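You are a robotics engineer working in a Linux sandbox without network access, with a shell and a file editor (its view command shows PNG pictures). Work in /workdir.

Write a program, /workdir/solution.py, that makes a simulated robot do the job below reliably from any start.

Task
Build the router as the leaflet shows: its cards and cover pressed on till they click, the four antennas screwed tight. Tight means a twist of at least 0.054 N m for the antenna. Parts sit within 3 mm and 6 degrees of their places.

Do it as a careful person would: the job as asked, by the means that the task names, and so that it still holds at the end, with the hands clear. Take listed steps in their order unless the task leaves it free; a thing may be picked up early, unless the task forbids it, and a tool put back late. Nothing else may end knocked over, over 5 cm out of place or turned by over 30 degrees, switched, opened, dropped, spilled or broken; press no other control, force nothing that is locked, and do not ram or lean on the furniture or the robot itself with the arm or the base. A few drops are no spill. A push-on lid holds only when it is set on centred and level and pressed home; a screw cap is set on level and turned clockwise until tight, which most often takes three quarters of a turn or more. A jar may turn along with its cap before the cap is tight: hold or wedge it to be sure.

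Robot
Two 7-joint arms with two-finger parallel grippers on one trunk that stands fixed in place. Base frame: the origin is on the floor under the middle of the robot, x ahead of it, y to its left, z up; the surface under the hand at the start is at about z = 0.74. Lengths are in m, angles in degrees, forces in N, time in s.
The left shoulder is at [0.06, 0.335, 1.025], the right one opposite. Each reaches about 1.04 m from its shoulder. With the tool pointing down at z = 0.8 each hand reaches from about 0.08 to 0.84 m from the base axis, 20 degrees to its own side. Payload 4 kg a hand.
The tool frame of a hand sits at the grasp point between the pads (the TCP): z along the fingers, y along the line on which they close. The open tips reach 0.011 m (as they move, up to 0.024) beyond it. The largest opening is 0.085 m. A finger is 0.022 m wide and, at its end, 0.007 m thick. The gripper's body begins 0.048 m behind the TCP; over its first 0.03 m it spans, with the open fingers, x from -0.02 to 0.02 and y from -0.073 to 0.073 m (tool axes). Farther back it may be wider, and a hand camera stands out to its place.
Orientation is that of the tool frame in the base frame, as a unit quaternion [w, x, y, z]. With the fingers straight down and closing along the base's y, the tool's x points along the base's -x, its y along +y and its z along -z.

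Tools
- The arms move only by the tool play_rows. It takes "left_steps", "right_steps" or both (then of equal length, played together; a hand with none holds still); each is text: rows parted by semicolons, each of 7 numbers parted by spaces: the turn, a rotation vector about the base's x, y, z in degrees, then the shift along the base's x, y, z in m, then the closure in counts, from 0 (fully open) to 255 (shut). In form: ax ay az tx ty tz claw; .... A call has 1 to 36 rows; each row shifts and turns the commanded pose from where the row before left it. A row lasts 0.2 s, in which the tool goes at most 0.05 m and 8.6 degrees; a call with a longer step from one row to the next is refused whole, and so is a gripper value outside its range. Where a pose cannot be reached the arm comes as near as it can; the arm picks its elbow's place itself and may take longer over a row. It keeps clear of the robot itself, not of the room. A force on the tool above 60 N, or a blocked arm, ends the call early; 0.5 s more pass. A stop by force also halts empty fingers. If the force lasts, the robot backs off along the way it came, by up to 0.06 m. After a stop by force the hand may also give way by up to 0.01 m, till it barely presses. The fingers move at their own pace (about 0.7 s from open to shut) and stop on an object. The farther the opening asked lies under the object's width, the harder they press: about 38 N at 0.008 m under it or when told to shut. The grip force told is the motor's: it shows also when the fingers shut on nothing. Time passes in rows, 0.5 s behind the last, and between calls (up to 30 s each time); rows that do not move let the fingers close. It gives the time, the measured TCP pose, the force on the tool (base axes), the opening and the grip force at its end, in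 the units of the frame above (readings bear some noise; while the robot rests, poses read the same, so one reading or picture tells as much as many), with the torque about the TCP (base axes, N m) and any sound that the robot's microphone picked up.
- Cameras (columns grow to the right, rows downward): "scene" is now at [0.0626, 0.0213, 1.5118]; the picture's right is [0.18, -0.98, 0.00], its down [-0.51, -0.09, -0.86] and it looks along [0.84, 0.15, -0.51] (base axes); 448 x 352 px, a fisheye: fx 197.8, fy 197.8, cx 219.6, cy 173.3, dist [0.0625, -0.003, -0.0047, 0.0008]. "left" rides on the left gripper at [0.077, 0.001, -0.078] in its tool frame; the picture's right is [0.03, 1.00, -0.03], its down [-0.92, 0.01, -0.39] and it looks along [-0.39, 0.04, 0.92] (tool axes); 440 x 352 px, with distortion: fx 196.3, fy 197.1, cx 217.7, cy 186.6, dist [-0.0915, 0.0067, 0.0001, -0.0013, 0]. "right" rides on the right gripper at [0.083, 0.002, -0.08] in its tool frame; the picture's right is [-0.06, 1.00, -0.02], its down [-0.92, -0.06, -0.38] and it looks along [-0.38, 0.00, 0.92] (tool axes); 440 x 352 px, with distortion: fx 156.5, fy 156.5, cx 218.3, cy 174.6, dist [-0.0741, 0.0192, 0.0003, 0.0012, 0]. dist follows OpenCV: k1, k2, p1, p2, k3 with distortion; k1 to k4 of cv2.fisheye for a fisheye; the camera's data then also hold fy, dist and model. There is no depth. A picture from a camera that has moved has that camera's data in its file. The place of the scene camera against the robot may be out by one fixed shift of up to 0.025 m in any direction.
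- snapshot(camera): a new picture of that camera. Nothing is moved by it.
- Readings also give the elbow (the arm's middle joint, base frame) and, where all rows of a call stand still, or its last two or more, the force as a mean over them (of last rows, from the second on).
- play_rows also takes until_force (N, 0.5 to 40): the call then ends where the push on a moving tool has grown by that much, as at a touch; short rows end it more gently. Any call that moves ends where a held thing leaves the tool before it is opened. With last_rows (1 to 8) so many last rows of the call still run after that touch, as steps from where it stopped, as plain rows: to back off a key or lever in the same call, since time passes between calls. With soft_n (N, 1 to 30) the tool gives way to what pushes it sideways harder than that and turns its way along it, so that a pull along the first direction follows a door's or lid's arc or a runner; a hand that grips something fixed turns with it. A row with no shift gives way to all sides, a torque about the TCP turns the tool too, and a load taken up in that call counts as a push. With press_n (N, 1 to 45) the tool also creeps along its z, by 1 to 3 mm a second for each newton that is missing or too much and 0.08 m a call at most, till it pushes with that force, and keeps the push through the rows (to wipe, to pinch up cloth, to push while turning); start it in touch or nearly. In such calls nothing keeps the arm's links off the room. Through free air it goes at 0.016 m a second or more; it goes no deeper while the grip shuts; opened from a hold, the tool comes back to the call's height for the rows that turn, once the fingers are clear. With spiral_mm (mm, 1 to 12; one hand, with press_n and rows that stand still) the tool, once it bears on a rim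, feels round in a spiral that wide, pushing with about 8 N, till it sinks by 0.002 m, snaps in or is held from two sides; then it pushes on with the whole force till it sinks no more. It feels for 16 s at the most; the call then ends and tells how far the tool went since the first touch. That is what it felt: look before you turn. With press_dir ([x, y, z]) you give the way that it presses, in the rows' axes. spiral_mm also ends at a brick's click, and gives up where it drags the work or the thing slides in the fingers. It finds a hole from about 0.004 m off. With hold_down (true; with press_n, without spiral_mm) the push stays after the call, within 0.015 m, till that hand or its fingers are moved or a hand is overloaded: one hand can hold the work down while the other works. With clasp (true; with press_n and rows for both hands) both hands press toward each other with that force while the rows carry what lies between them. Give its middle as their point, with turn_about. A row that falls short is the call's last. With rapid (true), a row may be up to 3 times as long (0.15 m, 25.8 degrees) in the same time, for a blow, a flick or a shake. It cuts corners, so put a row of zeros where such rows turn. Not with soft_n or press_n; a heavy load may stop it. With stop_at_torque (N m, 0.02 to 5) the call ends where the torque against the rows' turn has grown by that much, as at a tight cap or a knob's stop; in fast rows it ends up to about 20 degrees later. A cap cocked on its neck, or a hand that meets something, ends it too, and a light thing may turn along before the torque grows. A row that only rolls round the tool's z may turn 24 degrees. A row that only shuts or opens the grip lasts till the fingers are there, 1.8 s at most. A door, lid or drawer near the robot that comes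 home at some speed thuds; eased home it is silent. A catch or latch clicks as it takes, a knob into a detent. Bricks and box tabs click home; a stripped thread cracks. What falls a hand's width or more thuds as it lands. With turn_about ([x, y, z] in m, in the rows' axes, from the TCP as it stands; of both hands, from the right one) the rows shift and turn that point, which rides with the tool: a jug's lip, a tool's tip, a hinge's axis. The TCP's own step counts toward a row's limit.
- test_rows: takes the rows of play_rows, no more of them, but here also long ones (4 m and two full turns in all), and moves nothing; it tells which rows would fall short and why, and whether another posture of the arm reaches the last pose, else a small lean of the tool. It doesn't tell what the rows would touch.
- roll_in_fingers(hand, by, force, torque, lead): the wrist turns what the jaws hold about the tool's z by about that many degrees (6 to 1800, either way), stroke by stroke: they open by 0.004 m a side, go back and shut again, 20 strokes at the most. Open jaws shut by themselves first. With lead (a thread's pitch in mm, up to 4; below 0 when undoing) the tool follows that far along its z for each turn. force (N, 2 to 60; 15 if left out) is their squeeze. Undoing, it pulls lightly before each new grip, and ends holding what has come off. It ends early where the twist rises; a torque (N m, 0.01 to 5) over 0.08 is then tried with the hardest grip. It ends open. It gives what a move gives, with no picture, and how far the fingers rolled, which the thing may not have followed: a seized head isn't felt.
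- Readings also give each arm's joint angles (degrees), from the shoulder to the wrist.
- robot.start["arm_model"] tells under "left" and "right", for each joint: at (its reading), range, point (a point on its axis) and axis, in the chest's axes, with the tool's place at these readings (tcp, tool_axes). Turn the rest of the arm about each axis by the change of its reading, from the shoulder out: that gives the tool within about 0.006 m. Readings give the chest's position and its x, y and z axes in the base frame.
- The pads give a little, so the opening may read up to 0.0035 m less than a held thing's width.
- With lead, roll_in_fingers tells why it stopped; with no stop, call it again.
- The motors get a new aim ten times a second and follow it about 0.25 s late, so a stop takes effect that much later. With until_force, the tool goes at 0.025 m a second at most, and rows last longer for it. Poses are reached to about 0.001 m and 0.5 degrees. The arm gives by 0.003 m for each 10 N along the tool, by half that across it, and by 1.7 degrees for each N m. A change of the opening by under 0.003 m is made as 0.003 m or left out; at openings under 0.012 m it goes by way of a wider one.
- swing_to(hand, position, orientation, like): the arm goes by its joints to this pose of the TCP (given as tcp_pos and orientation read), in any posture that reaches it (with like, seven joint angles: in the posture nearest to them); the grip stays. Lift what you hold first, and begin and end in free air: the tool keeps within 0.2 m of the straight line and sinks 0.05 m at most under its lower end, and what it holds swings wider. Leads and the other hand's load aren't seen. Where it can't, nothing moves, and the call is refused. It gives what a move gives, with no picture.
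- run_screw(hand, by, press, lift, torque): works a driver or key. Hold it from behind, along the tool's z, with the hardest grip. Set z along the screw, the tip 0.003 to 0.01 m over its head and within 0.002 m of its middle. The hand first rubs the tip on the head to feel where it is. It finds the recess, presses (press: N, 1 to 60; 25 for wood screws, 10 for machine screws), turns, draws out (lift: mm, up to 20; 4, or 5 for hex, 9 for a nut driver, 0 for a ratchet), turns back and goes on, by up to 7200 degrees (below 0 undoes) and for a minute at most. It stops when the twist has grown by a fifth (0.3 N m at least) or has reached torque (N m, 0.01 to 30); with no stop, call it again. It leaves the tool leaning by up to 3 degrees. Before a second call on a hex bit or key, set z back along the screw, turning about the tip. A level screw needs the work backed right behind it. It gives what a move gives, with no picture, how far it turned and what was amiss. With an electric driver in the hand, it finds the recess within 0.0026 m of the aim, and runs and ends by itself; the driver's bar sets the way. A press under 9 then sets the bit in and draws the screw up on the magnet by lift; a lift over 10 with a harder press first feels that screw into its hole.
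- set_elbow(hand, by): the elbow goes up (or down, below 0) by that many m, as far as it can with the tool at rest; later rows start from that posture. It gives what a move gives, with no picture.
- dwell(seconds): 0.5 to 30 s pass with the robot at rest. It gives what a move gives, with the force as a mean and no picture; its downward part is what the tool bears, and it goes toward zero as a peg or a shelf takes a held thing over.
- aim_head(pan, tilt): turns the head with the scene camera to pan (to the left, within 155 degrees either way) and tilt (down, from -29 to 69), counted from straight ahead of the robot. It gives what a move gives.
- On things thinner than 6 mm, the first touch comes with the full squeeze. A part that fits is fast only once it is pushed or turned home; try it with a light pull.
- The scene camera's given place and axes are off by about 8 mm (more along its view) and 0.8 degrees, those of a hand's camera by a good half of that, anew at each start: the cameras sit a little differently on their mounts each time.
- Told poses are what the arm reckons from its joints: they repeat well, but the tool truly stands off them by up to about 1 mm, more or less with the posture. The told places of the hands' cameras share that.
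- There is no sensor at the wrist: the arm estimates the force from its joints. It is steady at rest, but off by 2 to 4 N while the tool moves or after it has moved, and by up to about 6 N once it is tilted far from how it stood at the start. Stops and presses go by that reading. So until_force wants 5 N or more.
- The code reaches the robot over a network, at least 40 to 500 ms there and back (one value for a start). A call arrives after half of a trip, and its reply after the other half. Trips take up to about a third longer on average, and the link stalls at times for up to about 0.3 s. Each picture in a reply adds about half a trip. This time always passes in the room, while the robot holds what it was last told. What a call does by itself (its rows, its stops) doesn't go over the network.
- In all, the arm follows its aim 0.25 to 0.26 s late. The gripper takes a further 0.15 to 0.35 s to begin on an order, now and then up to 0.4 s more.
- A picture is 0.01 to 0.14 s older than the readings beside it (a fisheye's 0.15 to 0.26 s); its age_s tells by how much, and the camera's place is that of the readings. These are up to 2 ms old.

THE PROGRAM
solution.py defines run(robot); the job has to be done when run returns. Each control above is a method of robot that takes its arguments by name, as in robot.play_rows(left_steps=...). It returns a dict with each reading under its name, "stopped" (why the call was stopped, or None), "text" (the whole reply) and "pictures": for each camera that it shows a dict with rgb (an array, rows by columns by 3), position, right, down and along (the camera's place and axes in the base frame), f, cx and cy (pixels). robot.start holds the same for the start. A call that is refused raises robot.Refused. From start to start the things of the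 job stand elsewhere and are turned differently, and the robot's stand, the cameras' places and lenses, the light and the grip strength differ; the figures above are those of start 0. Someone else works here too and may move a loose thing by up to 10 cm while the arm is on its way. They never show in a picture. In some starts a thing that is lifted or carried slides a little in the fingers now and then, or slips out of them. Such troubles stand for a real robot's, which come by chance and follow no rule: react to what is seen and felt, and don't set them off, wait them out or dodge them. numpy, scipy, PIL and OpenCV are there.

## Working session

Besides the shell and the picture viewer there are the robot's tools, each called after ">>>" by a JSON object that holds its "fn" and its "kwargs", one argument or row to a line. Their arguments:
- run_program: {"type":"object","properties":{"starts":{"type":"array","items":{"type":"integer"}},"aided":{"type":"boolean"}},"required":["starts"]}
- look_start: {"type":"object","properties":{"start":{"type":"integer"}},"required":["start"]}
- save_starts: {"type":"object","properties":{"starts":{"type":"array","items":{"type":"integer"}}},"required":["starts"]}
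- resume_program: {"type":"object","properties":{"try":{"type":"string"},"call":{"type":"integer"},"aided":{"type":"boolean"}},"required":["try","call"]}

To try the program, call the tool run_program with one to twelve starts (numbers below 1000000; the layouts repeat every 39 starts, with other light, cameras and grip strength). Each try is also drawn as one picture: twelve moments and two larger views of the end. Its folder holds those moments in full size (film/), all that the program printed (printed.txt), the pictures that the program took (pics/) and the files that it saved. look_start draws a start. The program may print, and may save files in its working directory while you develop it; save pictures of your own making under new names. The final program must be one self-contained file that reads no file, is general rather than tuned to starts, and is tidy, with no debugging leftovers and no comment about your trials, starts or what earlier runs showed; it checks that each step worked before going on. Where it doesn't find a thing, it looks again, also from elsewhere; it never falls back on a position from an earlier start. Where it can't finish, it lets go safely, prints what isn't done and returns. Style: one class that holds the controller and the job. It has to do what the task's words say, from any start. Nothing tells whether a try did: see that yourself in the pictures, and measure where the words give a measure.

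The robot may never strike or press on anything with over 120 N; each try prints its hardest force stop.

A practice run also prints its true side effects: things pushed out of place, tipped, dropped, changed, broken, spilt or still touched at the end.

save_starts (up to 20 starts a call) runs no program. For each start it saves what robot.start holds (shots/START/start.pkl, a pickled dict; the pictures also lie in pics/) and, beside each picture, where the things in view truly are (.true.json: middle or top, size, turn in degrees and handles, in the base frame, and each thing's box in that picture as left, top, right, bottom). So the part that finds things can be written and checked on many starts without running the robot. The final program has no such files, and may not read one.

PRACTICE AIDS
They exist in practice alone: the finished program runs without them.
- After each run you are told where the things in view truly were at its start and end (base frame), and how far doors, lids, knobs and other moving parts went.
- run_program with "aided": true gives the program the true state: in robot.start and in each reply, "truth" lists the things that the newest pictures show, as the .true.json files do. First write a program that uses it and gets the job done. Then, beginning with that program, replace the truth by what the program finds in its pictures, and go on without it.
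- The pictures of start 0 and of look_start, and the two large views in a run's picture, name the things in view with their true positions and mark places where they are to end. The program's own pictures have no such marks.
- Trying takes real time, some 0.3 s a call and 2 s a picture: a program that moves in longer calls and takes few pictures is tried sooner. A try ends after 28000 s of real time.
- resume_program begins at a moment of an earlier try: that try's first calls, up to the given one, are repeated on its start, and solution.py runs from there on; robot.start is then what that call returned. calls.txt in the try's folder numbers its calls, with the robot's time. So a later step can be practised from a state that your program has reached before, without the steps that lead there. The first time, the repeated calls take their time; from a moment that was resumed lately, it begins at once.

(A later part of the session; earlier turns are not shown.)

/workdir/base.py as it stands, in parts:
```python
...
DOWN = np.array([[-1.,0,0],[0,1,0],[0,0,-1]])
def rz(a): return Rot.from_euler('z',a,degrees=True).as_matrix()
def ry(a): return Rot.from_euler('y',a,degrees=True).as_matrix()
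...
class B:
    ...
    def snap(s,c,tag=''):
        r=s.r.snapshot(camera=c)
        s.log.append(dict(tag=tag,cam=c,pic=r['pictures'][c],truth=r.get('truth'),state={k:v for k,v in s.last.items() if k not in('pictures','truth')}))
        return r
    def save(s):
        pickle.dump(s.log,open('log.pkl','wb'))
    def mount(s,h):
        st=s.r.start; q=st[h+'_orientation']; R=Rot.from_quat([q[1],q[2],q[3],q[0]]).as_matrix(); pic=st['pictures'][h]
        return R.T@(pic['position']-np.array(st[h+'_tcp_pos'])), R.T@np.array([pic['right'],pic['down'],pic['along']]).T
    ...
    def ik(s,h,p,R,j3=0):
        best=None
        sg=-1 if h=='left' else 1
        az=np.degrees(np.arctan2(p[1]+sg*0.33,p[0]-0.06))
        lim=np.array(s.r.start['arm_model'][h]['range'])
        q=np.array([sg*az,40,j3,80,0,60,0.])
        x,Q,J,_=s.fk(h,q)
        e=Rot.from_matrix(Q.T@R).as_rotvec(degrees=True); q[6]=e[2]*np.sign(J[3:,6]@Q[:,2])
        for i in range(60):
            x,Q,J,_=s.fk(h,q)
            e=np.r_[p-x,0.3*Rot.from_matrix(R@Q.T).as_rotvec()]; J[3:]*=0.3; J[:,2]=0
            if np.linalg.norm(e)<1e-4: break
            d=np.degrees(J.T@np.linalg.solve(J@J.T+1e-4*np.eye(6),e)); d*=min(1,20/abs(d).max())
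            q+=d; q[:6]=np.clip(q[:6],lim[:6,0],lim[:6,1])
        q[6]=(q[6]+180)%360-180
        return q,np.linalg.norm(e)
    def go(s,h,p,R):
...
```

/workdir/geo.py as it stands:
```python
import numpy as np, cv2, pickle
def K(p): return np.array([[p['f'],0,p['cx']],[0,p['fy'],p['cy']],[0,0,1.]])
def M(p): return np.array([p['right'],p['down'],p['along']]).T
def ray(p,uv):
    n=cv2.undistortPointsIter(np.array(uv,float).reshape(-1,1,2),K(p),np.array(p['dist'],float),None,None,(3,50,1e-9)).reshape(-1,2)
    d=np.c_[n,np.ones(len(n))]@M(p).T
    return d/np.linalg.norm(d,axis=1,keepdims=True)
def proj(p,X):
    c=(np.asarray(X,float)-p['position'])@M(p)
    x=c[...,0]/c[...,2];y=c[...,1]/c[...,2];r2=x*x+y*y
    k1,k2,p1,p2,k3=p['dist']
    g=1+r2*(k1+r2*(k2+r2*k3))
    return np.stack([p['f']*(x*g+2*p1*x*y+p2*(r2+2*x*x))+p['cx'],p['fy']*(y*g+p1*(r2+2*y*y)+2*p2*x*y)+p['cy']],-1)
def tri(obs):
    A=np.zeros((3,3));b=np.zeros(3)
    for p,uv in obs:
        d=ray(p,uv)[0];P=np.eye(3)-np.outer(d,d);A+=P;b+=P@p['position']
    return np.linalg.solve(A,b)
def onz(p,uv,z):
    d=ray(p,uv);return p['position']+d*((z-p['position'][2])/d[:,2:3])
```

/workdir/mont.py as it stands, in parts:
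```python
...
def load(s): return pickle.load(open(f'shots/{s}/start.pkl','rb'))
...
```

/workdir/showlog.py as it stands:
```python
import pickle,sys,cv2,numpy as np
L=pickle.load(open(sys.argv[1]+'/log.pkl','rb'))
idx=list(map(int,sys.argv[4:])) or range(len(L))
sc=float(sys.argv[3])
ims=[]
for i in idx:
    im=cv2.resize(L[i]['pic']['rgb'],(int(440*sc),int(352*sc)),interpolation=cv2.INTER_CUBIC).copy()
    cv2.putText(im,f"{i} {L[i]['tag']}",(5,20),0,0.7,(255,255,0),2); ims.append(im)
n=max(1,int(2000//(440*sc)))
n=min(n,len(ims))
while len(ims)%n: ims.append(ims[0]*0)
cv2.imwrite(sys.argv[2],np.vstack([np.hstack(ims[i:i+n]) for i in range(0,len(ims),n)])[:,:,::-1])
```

>>> {"fn": "run_program", "kwargs": {
  "starts": [9],
  "aided": true
}}

```text
start 9: the program ran to its end; ended at 120 s after 54 calls; force stops 0; side effects: none; picture: runs/005_start9/film.png
truly, at the start (base frame, m): main board middle [0.491, -0.232, 0.767], turned -93.0 degrees; copper heat sink middle [0.501, -0.356, 0.761], turned -129.0 degrees; small heat sink middle [0.601, -0.108, 0.76], turned 89.0 degrees; small heat sink middle [0.708, -0.226, 0.76], turned -41.0 degrees; cooling fan middle [0.598, -0.333, 0.758], turned -67.0 degrees; backup battery middle [0.694, -0.346, 0.761], turned -92.0 degrees; light guide middle [0.682, -0.099, 0.762], turned 151.0 degrees; blue radio card middle [0.578, -0.214, 0.757], turned 109.0 degrees; red radio card middle [0.735, -0.247, 0.757], turned -46.0 degrees; yellow radio card middle [0.676, -0.297, 0.757], turned 84.0 degrees; router cover middle [0.482, 0.332, 0.767], turned -89.0 degrees; antenna middle [0.613, 0.45, 0.819], turned -20.0 degrees; antenna middle [0.643, 0.391, 0.819], turned 86.0 degrees; antenna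 middle [0.622, 0.294, 0.819], turned -77.0 degrees; antenna middle [0.644, 0.253, 0.819], turned -87.0 degrees; teal router board middle [0.563, 0.058, 0.755], turned -87.0 degrees
truly, at the end (base frame, m): main board middle [0.491, -0.232, 0.767], turned -93.0 degrees; copper heat sink middle [0.501, -0.356, 0.761], turned -129.0 degrees; small heat sink middle [0.601, -0.108, 0.76], turned 89.0 degrees; small heat sink middle [0.708, -0.226, 0.76], turned -41.0 degrees; cooling fan middle [0.598, -0.333, 0.758], turned -67.0 degrees; backup battery middle [0.694, -0.346, 0.761], turned -92.0 degrees; light guide middle [0.682, -0.099, 0.762], turned 151.0 degrees; blue radio card middle [0.578, -0.214, 0.757], turned 109.0 degrees; red radio card middle [0.735, -0.247, 0.757], turned -46.0 degrees; yellow radio card middle [0.676, -0.297, 0.757], turned 84.0 degrees; router cover middle [0.482, 0.332, 0.767], turned -89.0 degrees; antenna middle [0.613, 0.45, 0.819], turned -20.0 degrees; antenna middle [0.643, 0.391, 0.819], turned 86.0 degrees; antenna middle [0.622, 0.294, 0.819], turned -77.0 degrees; antenna middle [0.644, 0.253, 0.819], turned -87.0 degrees; teal router board middle [0.563, 0.058, 0.755], turned -87.0 degrees
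3, 1.2, 58.9, 6.0, 68.6, -41.9] [ 0.4  0.5 -0.3] [-0.33  0.36 -0.14] 17.6 None
unreachable [0.59968208 0.10694376 0.89039215] 0.17876395484813007
go [ 30.  60.   0.  35. -10.  87. -75.] [30.5, 60.7, 1.0, 34.3, -10.6, 87.8, -74.2] [ 0.7 -0.3 -0.4] [-0.07  0.2   0.18] 22.0 None
unreachable [0.62304159 0.05868208 0.89706467] 0.17693797267659417
go [35. 55.  0. 45. -0. 79. 10.] [35.1, 55.1, -0.7, 45.4, 0.5, 79.4, 9.6] [ 0.4 -0.1  0.9] [ 0.19 -0.17  0.13] 29.1 None
go [ 26.  48.   0.  64. -15.  62.  71.] [24.6, 47.8, -2.6, 64.3, -12.8, 61.7, 69.1] [ 0.6 -0.1  0.4] [-0.21 -0.14 -0.18] 34.8 None
go [ 35.  59.   0.  38.  -0.  83. 105.] [33.9, 58.7, -2.7, 38.0, 2.5, 83.4, 104.4] [-0.1 -0.1 -0.5] [-0.15 -0.07  0.01] 39.3 None
go [ 39.  49.   0.  59.   7.  64. 138.] [38.2, 49.0, -2.4, 59.3, 9.2, 64.2, 136.6] [-0.4 -0.  -0.2] [ 0.13 -0.21 -0.22] 43.6 None
go [ 30.  56.   0.  50.  -0.  74. 150.] [29.0, 55.9, -1.6, 50.2, 1.5, 74.0, 149.7] [ 0.1 -0.  -0.4] [-0.11 -0.11  0.  ] 46.9 None
go [28. 51.  0. 61. -0. 68. 62.] [29.0, 50.8, 1.0, 60.8, -0.7, 68.5, 61.8] [ 0.1  0.3 -0.1] [-0.16  0.   -0.16] 54.0 None
go [ 31.  49.   0.  64.  -0.  67. -31.] [31.6, 49.2, 0.2, 64.3, -0.3, 66.5, -31.3] [-0.1  0.   0.1] [ 0.11 -0.    0.  ] 61.3 None
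unreachable [0.62508387 0.12163325 0.86510916] 0.044012954155161696
go [38. 64.  0. 33. -0. 83. 52.] [37.9, 63.8, -0.9, 32.8, 1.1, 83.4, 51.4] [-0.1  0.1 -0.1] [-0.16 -0.16 -0.08] 68.2 None
go [ 41.  62.   0.  36.  -0.  82. -41.] [41.0, 62.6, 0.6, 35.5, -0.7, 81.9, -40.3] [ 0.3  0.3 -0.2] [0.11 0.11 0.34] 75.6 None
go [ 27.  30.   0.  84.  -0.  66. -27.] [27.1, 29.9, -0.4, 84.4, 0.1, 65.6, -27.6] [ 0.1 -0.3  0.5] [ 0.11 -0.   -0.23] 80.6 None
go [ 11.  35.   0.  94.  -2.  61. -10.] [11.1, 35.1, -0.3, 94.2, -1.9, 60.5, -10.2] [-0.2 -0.6 -0.3] [-0.1  -0.02  0.12] 82.4 None
go [  7.  30.   0. 105. -14.  45. -87.] [7.6, 29.6, 1.0, 104.8, -14.6, 45.4, -86.3] [0.3 0.1 0.3] [-0.1  -0.02  0.24] 89.0 None
go [  18.   40.    0.   86.    5.   63. -156.] [19.7, 39.9, 2.3, 86.4, 3.2, 62.5, -154.6] [-0.4  0.  -0.3] [ 0.2  -0.11 -0.16] 95.3 None
go [  34.   28.    0.  117.   35.   36. -107.] [34.8, 27.9, 1.6, 117.0, 33.7, 35.5, -106.3] [-0.1 -0.3  0.6] [ 0.25 -0.19 -0.1 ] 100.4 None
go [ 18.  32.   0. 100.  12.  52.  64.] [18.0, 32.0, -0.2, 100.3, 12.3, 51.3, 63.6] [ 0.3  0.2 -0.3] [ 0.1  -0.18 -0.23] 111.5 None
go [ 15.  27.   0. 111.   8.  34. 149.] [14.4, 26.7, -1.5, 110.5, 9.1, 34.3, 147.1] [0.  0.2 0.2] [-0.14  0.1  -0.15] 118.4 None
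94.72848463058472
```

```bash
cd /workdir; head -8 runs/005_start9/printed.txt; python3 showlog.py runs/005_start9 v/a.png 1.1
```

```text
go [-31.   5.   0. 101.   0.  74.  31.] [-25.8, 4.3, 5.1, 101.3, -0.2, 74.2, 31.0] [-0.2  0.1  0.3] [ 0.23 -0.11 -0.11] 6.6 None
go [ 11.  15.   0.  98.  -0.  67. -11.] [10.2, 14.9, -1.5, 97.9, 0.4, 67.3, -11.8] [-0.4  0.5  0.5] [ 0.11 -0.    0.  ] 14.9 None
go [ 40.  45.   0.  60.   7.  68. -42.] [40.7, 45.3, 1.2, 58.9, 6.0, 68.6, -41.9] [ 0.4  0.5 -0.3] [-0.33  0.36 -0.14] 17.6 None
unreachable [0.59968208 0.10694376 0.89039215] 0.17876395484813007
go [ 30.  60.   0.  35. -10.  87. -75.] [30.5, 60.7, 1.0, 34.3, -10.6, 87.8, -74.2] [ 0.7 -0.3 -0.4] [-0.07  0.2   0.18] 22.0 None
unreachable [0.62304159 0.05868208 0.89706467] 0.17693797267659417
go [35. 55.  0. 45. -0. 79. 10.] [35.1, 55.1, -0.7, 45.4, 0.5, 79.4, 9.6] [ 0.4 -0.1  0.9] [ 0.19 -0.17  0.13] 29.1 None
go [ 26.  48.   0.  64. -15.  62.  71.] [24.6, 47.8, -2.6, 64.3, -12.8, 61.7, 69.1] [ 0.6 -0.1  0.4] [-0.21 -0.14 -0.18] 34.8 None
```

View /workdir/v/a.png

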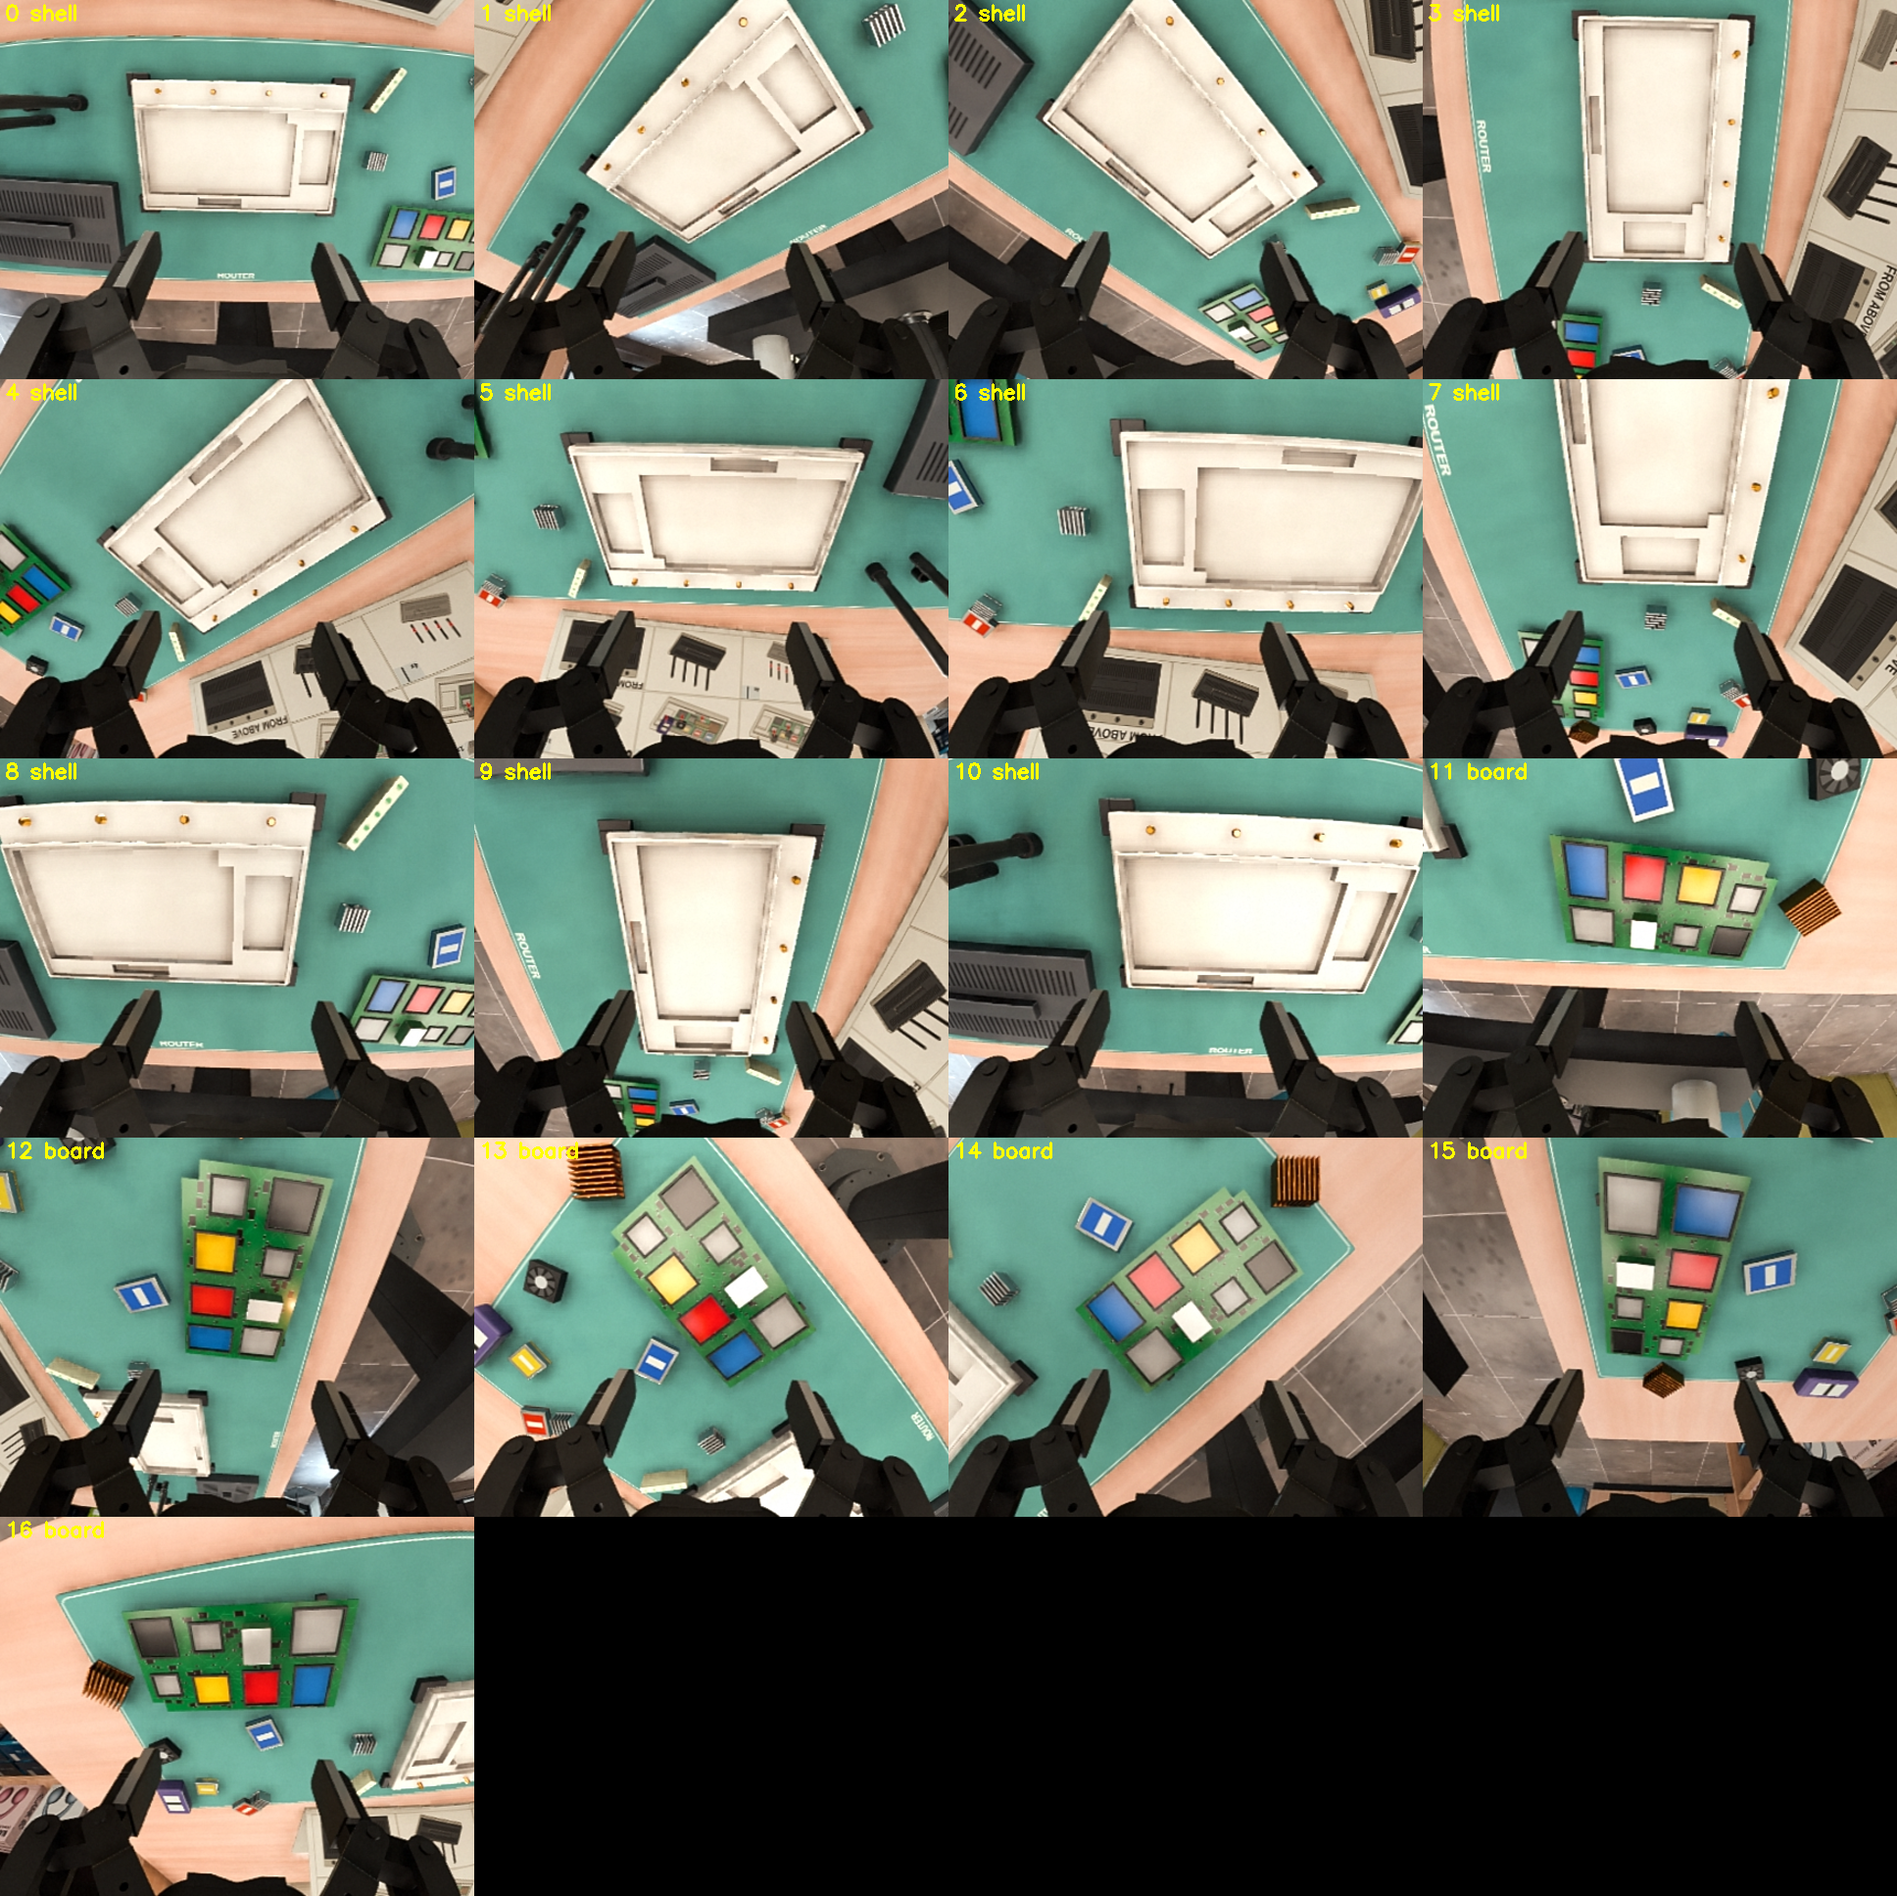

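```bash
cd /workdir && cat > ba.py <<'E'
# generic feature-based hand-eye refinement (dev only)
from geo import *
from scipy.optimize import least_squares
from scipy.spatial.transform import Rotation as Rot
def corr(p,d):
    q=dict(p); m=M(p); q['position']=p['position']+m@d[:3]; m=m@Rot.from_rotvec(d[3:6]).as_matrix()
    q['right'],q['down'],q['along']=m.T; return q
def ortho(p,c,yaw,z,w,h,res,s=1):
    R=Rot.from_euler('z',yaw,degrees=True).as_matrix()
    u,v=np.meshgrid(np.arange(-w/2,w/2,res),-np.arange(-h/2,h/2,res))
    X=np.stack([u,v,0*u],-1)*s@R.T+[c[0],c[1],z]
    uv=proj(p,X).astype(np.float32)
    return cv2.remap(p['rgb'],uv[...,0],uv[...,1],cv2.INTER_CUBIC),uv,X
if __name__=='__main__':
    L=pickle.load(open('runs/005_start9/log.pkl','rb')); P=[l['pic'] for l in L]
    print([t for t in L[0]['truth'] if t['name'] in('router shell','main board','teal router board')])
    s=0.958
    im,_,_=ortho(P[16],[0.491,-0.232],-93,0.763,0.2,0.12,0.0002,s)
    im2,_,_=ortho(P[11],[0.491,-0.232],-93,0.763,0.2,0.12,0.0002,s)
    im3,_,_=ortho(P[12],[0.491,-0.232],-93,0.763,0.2,0.12,0.0002,s)
    im4,_,_=ortho(P[15],[0.491,-0.232],-93,0.763,0.2,0.12,0.0002,s)
    cv2.imwrite('v/a.png',np.vstack([np.hstack([im,im2]),np.hstack([im3,im4])])[:,:,::-1])
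E
python3 ba.py
```

```text
[{'name': 'main board', 'centre': [0.491, -0.232, 0.767], 'size': [0.173, 0.098, 0.015], 'yaw': -93.0, 'tilt': 0, 'foot_top_z': [0.759, 0.774]}, {'name': 'router shell', 'centre': [0.601, 0.06, 0.765], 'size': [0.239, 0.153, 0.025], 'yaw': -87.0, 'tilt': 0, 'foot_top_z': [0.752, 0.777]}]
```

View /workdir/v/a.png

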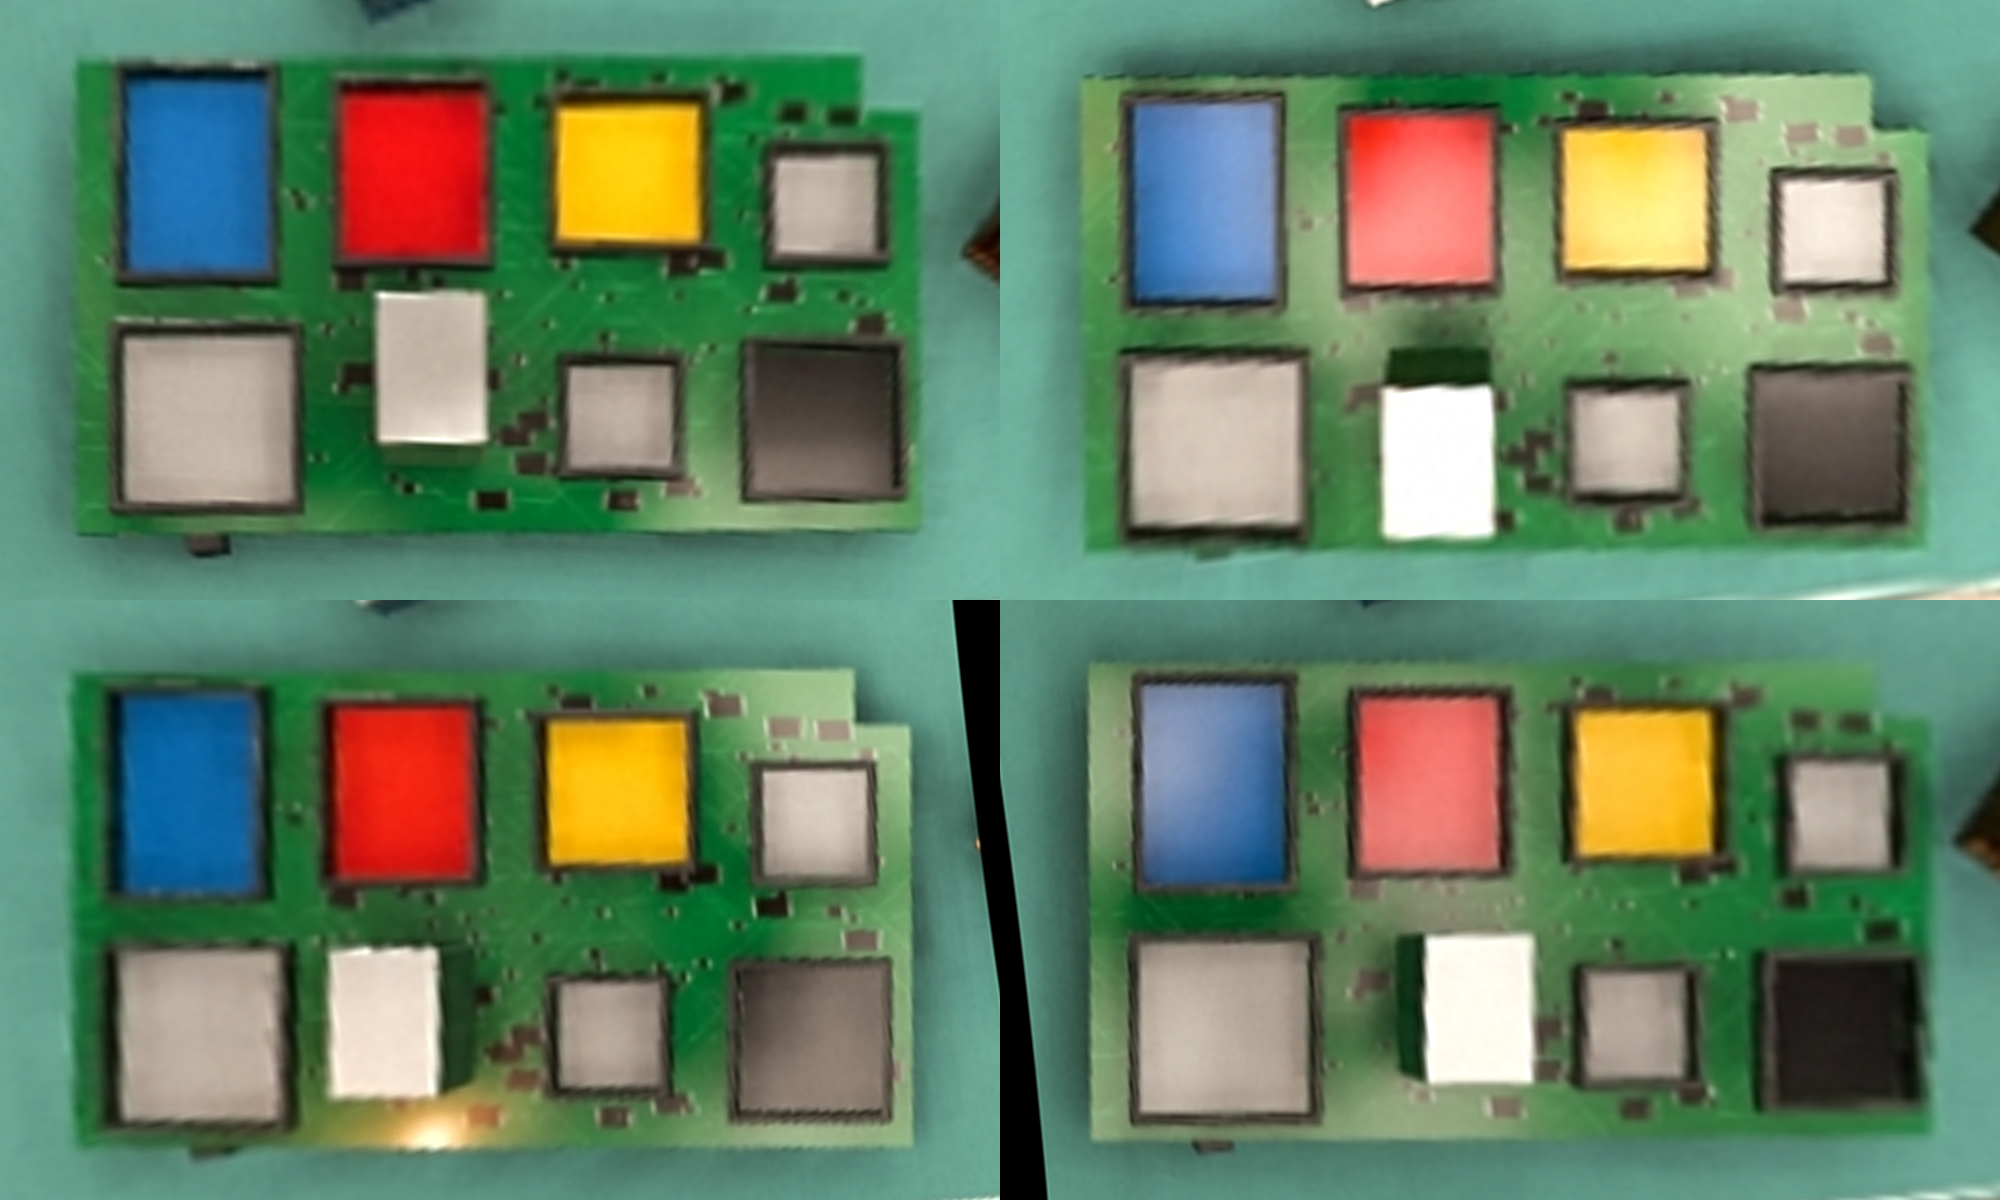

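```bash
cd /workdir && python3 - <<'E'
s=open('base.py').read()
s=s.replace("q=np.array([sg*az,40,j3,80,0,60,0.])","q=np.array([sg*az,50,j3,70,0,60 if R[2,2]<-0.6 else -30,0.])").replace("1e-4*np.eye(6)","(1e-4+0.05*e@e)*np.eye(6)").replace("np.clip(q[:6],lim[:6,0],lim[:6,1])","np.clip(q[:6],lim[:6,0]+6,lim[:6,1]-2)")
open('base.py','w').write(s)
E
cat base.py > solution.py; cat >> solution.py <<'E'
def run(robot):
    import time; t0=time.time()
    b=B(robot)
    T={t['name']:t for t in robot.start['truth']}
    b.go('left',[0.35,0.5,1.05],rz(180)@DOWN)
    b.go('right',[0.45,-0.25,1.0],rz(180)@DOWN)
    bd=np.array(T['main board']['centre'])
    def cam(h,cp,yaw,tilt,tag):
        R=rz(yaw)@ry(tilt)@DOWN; c,M=b.mount(h)
        if b.go(h,np.array(cp)-R@c,R):
            b.last=robot.dwell(seconds=0.5); b.snap(h,tag)
    for n in ('copper heat sink','cooling fan','backup battery','light guide','blue radio card','yellow radio card'):
        c=np.array(T[n]['centre'])
        for yaw,tilt in ((200,20),(290,-10)):
            R=rz(yaw)@ry(tilt)@DOWN; cc,M=b.mount('right')
            d=R@M@np.array([0,-0.2,1]); z=0.752+0.052+(R@cc)[2]
            cam('right',c-d*(z-c[2])/-d[2],yaw,tilt,n)
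    b.go('right',[0.45,-0.25,1.0],rz(350)@ry(-30)@DOWN)
    cam('right',[0.39,-0.25,0.80],-5,-70,'board')
    cam('right',[0.39,-0.31,0.80],-5,-70,'board')
    cam('right',[0.40,-0.12,0.90],-5,-70,'up')
    cam('right',[0.53,-0.12,0.80],-5,-60,'small')
    cam('right',[0.47,-0.07,0.80],10,-70,'shell')
    cam('right',[0.47,0.0,0.80],10,-70,'shell')
    cam('right',[0.53,0.0,0.83],15,-55,'shell')
    cam('right',[0.59,0.0,0.83],15,-45,'shell')
    cam('right',[0.51,0.08,0.83],20,-45,'shell')
    b.save(); print(time.time()-t0)
E
```

```text
(no output)
```

>>> {"fn": "run_program", "kwargs": {
  "starts": [9],
  "aided": true
}}

```text
start 9: the program ran to its end; ended at 177 s after 60 calls; force stops 0; side effects: none; picture: runs/006_start9/film.png
truly, at the start (base frame, m): main board middle [0.491, -0.232, 0.767], turned -93.0 degrees; copper heat sink middle [0.501, -0.356, 0.761], turned -129.0 degrees; small heat sink middle [0.601, -0.108, 0.76], turned 89.0 degrees; small heat sink middle [0.708, -0.226, 0.76], turned -41.0 degrees; cooling fan middle [0.598, -0.333, 0.758], turned -67.0 degrees; backup battery middle [0.694, -0.346, 0.761], turned -92.0 degrees; light guide middle [0.682, -0.099, 0.762], turned 151.0 degrees; blue radio card middle [0.578, -0.214, 0.757], turned 109.0 degrees; red radio card middle [0.735, -0.247, 0.757], turned -46.0 degrees; yellow radio card middle [0.676, -0.297, 0.757], turned 84.0 degrees; router cover middle [0.482, 0.332, 0.767], turned -89.0 degrees; antenna middle [0.613, 0.45, 0.819], turned -20.0 degrees; antenna middle [0.643, 0.391, 0.819], turned 86.0 degrees; antenna middle [0.622, 0.294, 0.819], turned -77.0 degrees; antenna middle [0.644, 0.253, 0.819], turned -87.0 degrees; teal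 router board middle [0.563, 0.058, 0.755], turned -87.0 degrees
truly, at the end (base frame, m): main board middle [0.491, -0.232, 0.767], turned -93.0 degrees; copper heat sink middle [0.501, -0.356, 0.761], turned -129.0 degrees; small heat sink middle [0.601, -0.108, 0.76], turned 89.0 degrees; small heat sink middle [0.708, -0.226, 0.76], turned -41.0 degrees; cooling fan middle [0.598, -0.333, 0.758], turned -67.0 degrees; backup battery middle [0.694, -0.346, 0.761], turned -92.0 degrees; light guide middle [0.682, -0.099, 0.762], turned 151.0 degrees; blue radio card middle [0.578, -0.214, 0.757], turned 109.0 degrees; red radio card middle [0.735, -0.247, 0.757], turned -46.0 degrees; yellow radio card middle [0.663, -0.239, 0.757], turned 83.0 degrees; router cover middle [0.482, 0.332, 0.767], turned -89.0 degrees; antenna middle [0.613, 0.45, 0.819], turned -20.0 degrees; antenna middle [0.643, 0.391, 0.819], turned 86.0 degrees; antenna middle [0.622, 0.294, 0.819], turned -77.0 degrees; antenna middle [0.644, 0.253, 0.819], turned -87.0 degrees; router shell middle [0.601, 0.06, 0.765], turned -87.0 degrees
0. 118. -43.  14.  70.] [-9.0, 34.3, 0.6, 117.6, -42.9, 14.4, 69.8] [-0.2  0.3  0.1] [-0.15  0.21 -0.13] 36.0 None
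go [  1.  46.   0.  86.  13.  46. 100.] [1.3, 45.9, 1.4, 85.6, 11.7, 45.8, 101.4] [-0.1 -0.4  0.3] [ 0.04  0.01 -0.31] 41.6 None
go [ -9.  42.   0.  98. -24.  24.  50.] [-9.8, 42.1, -0.8, 98.4, -23.3, 23.5, 49.4] [ 0.1 -0.4 -0.1] [ 0.   -0.11 -0.01] 46.9 None
go [ -1.  57.   0.  60.  11.  60. 106.] [-1.5, 57.4, -1.6, 59.9, 12.2, 59.8, 104.6] [-0.1  0.2 -0.5] [ 0.22 -0.11 -0.2 ] 52.4 None
go [20. 43.  0. 96.  0. 21. -0.] [20.5, 43.2, 1.0, 95.6, -2.3, 21.3, 2.2] [-0.1 -0.8  0.1] [0.05 0.13 0.13] 60.4 None
go [21. 62.  0. 49. 11. 70. 85.] [20.7, 62.4, -0.9, 48.4, 11.6, 69.9, 84.8] [0.  0.2 0.3] [0.02 0.04 0.03] 67.3 None
go [  9.  33.   0. 122. -33.   7.  43.] [7.7, 32.9, -1.1, 121.4, -29.6, 7.0, 40.4] [ 0.2 -0.3  0.1] [0.09 0.02 0.01] 73.2 None
go [14. 45.  0. 87. 14. 47. 87.] [13.3, 45.5, -0.6, 86.5, 14.0, 47.9, 87.0] [0.2 0.3 0.8] [-0.01  0.2   0.02] 78.4 None
go [ -4.  40.   0. 103. -24.  20.  45.] [-3.7, 40.1, -0.1, 103.4, -24.4, 19.6, 45.4] [ 0.2 -0.3 -0.1] [ 0.15 -0.2  -0.11] 83.2 None
go [  4.  55.   0.  65.  11.  58. 100.] [3.1, 55.0, -1.6, 65.1, 12.7, 57.8, 99.3] [-0.2  0.   0. ] [ 0.28 -0.   -0.05] 88.7 None
go [ 24.   0.   0. 124.  30.  34. 124.] [20.4, 0.2, -3.5, 124.3, 30.3, 33.6, 123.9] [-0.1  0.1  0.3] [ 0.04 -0.14  0.04] 94.0 None
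unreachable [ 0.48901715 -0.25535027  0.85252075] 0.11182359274897949
unreachable [ 0.48901715 -0.31535027  0.85252075] 0.11209637453615556
go [  57.   35.    0.  139.  -64.  -67. -170.] [55.7, 34.7, -1.3, 138.9, -64.1, -67.7, -173.1] [ 0.5  0.6 -0.2] [-0.36  0.15  0.13] 110.0 None
go [  36.   50.    0.  119.  -47.  -52. -170.] [35.8, 49.7, -0.3, 118.8, -46.2, -52.0, -170.3] [ 0.5 -0.2  0.2] [-0.02 -0.06  0.22] 113.6 None
go [ 46.  54.   0. 130. -35. -73. 170.] [50.9, 54.1, 6.6, 130.2, -34.5, -70.2, 172.7] [ 0.4 -0.1  0.1] [ 0.09  0.04 -0.13] 133.5 None
go [  53.   54.    0.  120.  -45.  -66. -170.] [51.1, 54.3, -3.5, 119.9, -45.5, -67.8, -173.3] [-0.1  0.5  0.3] [-0.22 -0.08 -0.08] 153.6 None
go [  42.   46.    0.  108.  -42.  -33. -159.] [39.8, 46.6, -3.0, 107.5, -43.6, -34.8, -156.4] [-0.  -0.2 -0.2] [ 0.03 -0.14 -0.1 ] 158.0 None
go [ 36.  50.   0.  90. 102.  15.  63.] [35.7, 50.0, 0.2, 90.1, 102.0, 14.7, 62.7] [-0.4  0.3 -0. ] [-0.11 -0.08 -0.  ] 171.7 None
go [47. 49.  0. 93. 99. 19. 60.] [46.6, 49.0, -0.9, 92.5, 99.7, 19.7, 60.3] [ 0.2 -0.   0.2] [-0.04 -0.17  0.05] 174.8 None
141.89680099487305
```

```bash
cd /workdir; python3 - <<'E'
import pickle,cv2,numpy as np
L=pickle.load(open('runs/006_start9/log.pkl','rb'))
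print([l['tag'] for l in L])
ims=[cv2.resize(l['pic']['rgb'][65:205,150:290],None,fx=3.4,fy=3.4,interpolation=cv2.INTER_CUBIC) for l in L if l['tag'] not in('board','up','small','shell')]
while len(ims)%4: ims.append(ims[0]*0)
cv2.imwrite('v/a.png',np.vstack([np.hstack(ims[i:i+4]) for i in range(0,len(ims),4)])[:,:,::-1])
ims=[cv2.resize(l['pic']['rgb'][:200],None,fx=2.2,fy=2.2,interpolation=cv2.INTER_CUBIC) for l in L if l['tag']  in('board','small','shell')]
while len(ims)%2: ims.append(ims[0]*0)
cv2.imwrite('v/b.png',np.vstack([np.hstack(ims[i:i+2]) for i in range(0,len(ims),2)])[:,:,::-1])
E
```

```text
['copper heat sink', 'copper heat sink', 'cooling fan', 'cooling fan', 'backup battery', 'backup battery', 'light guide', 'light guide', 'blue radio card', 'blue radio card', 'yellow radio card', 'yellow radio card', 'up', 'small', 'shell', 'shell', 'shell', 'shell', 'shell']
```

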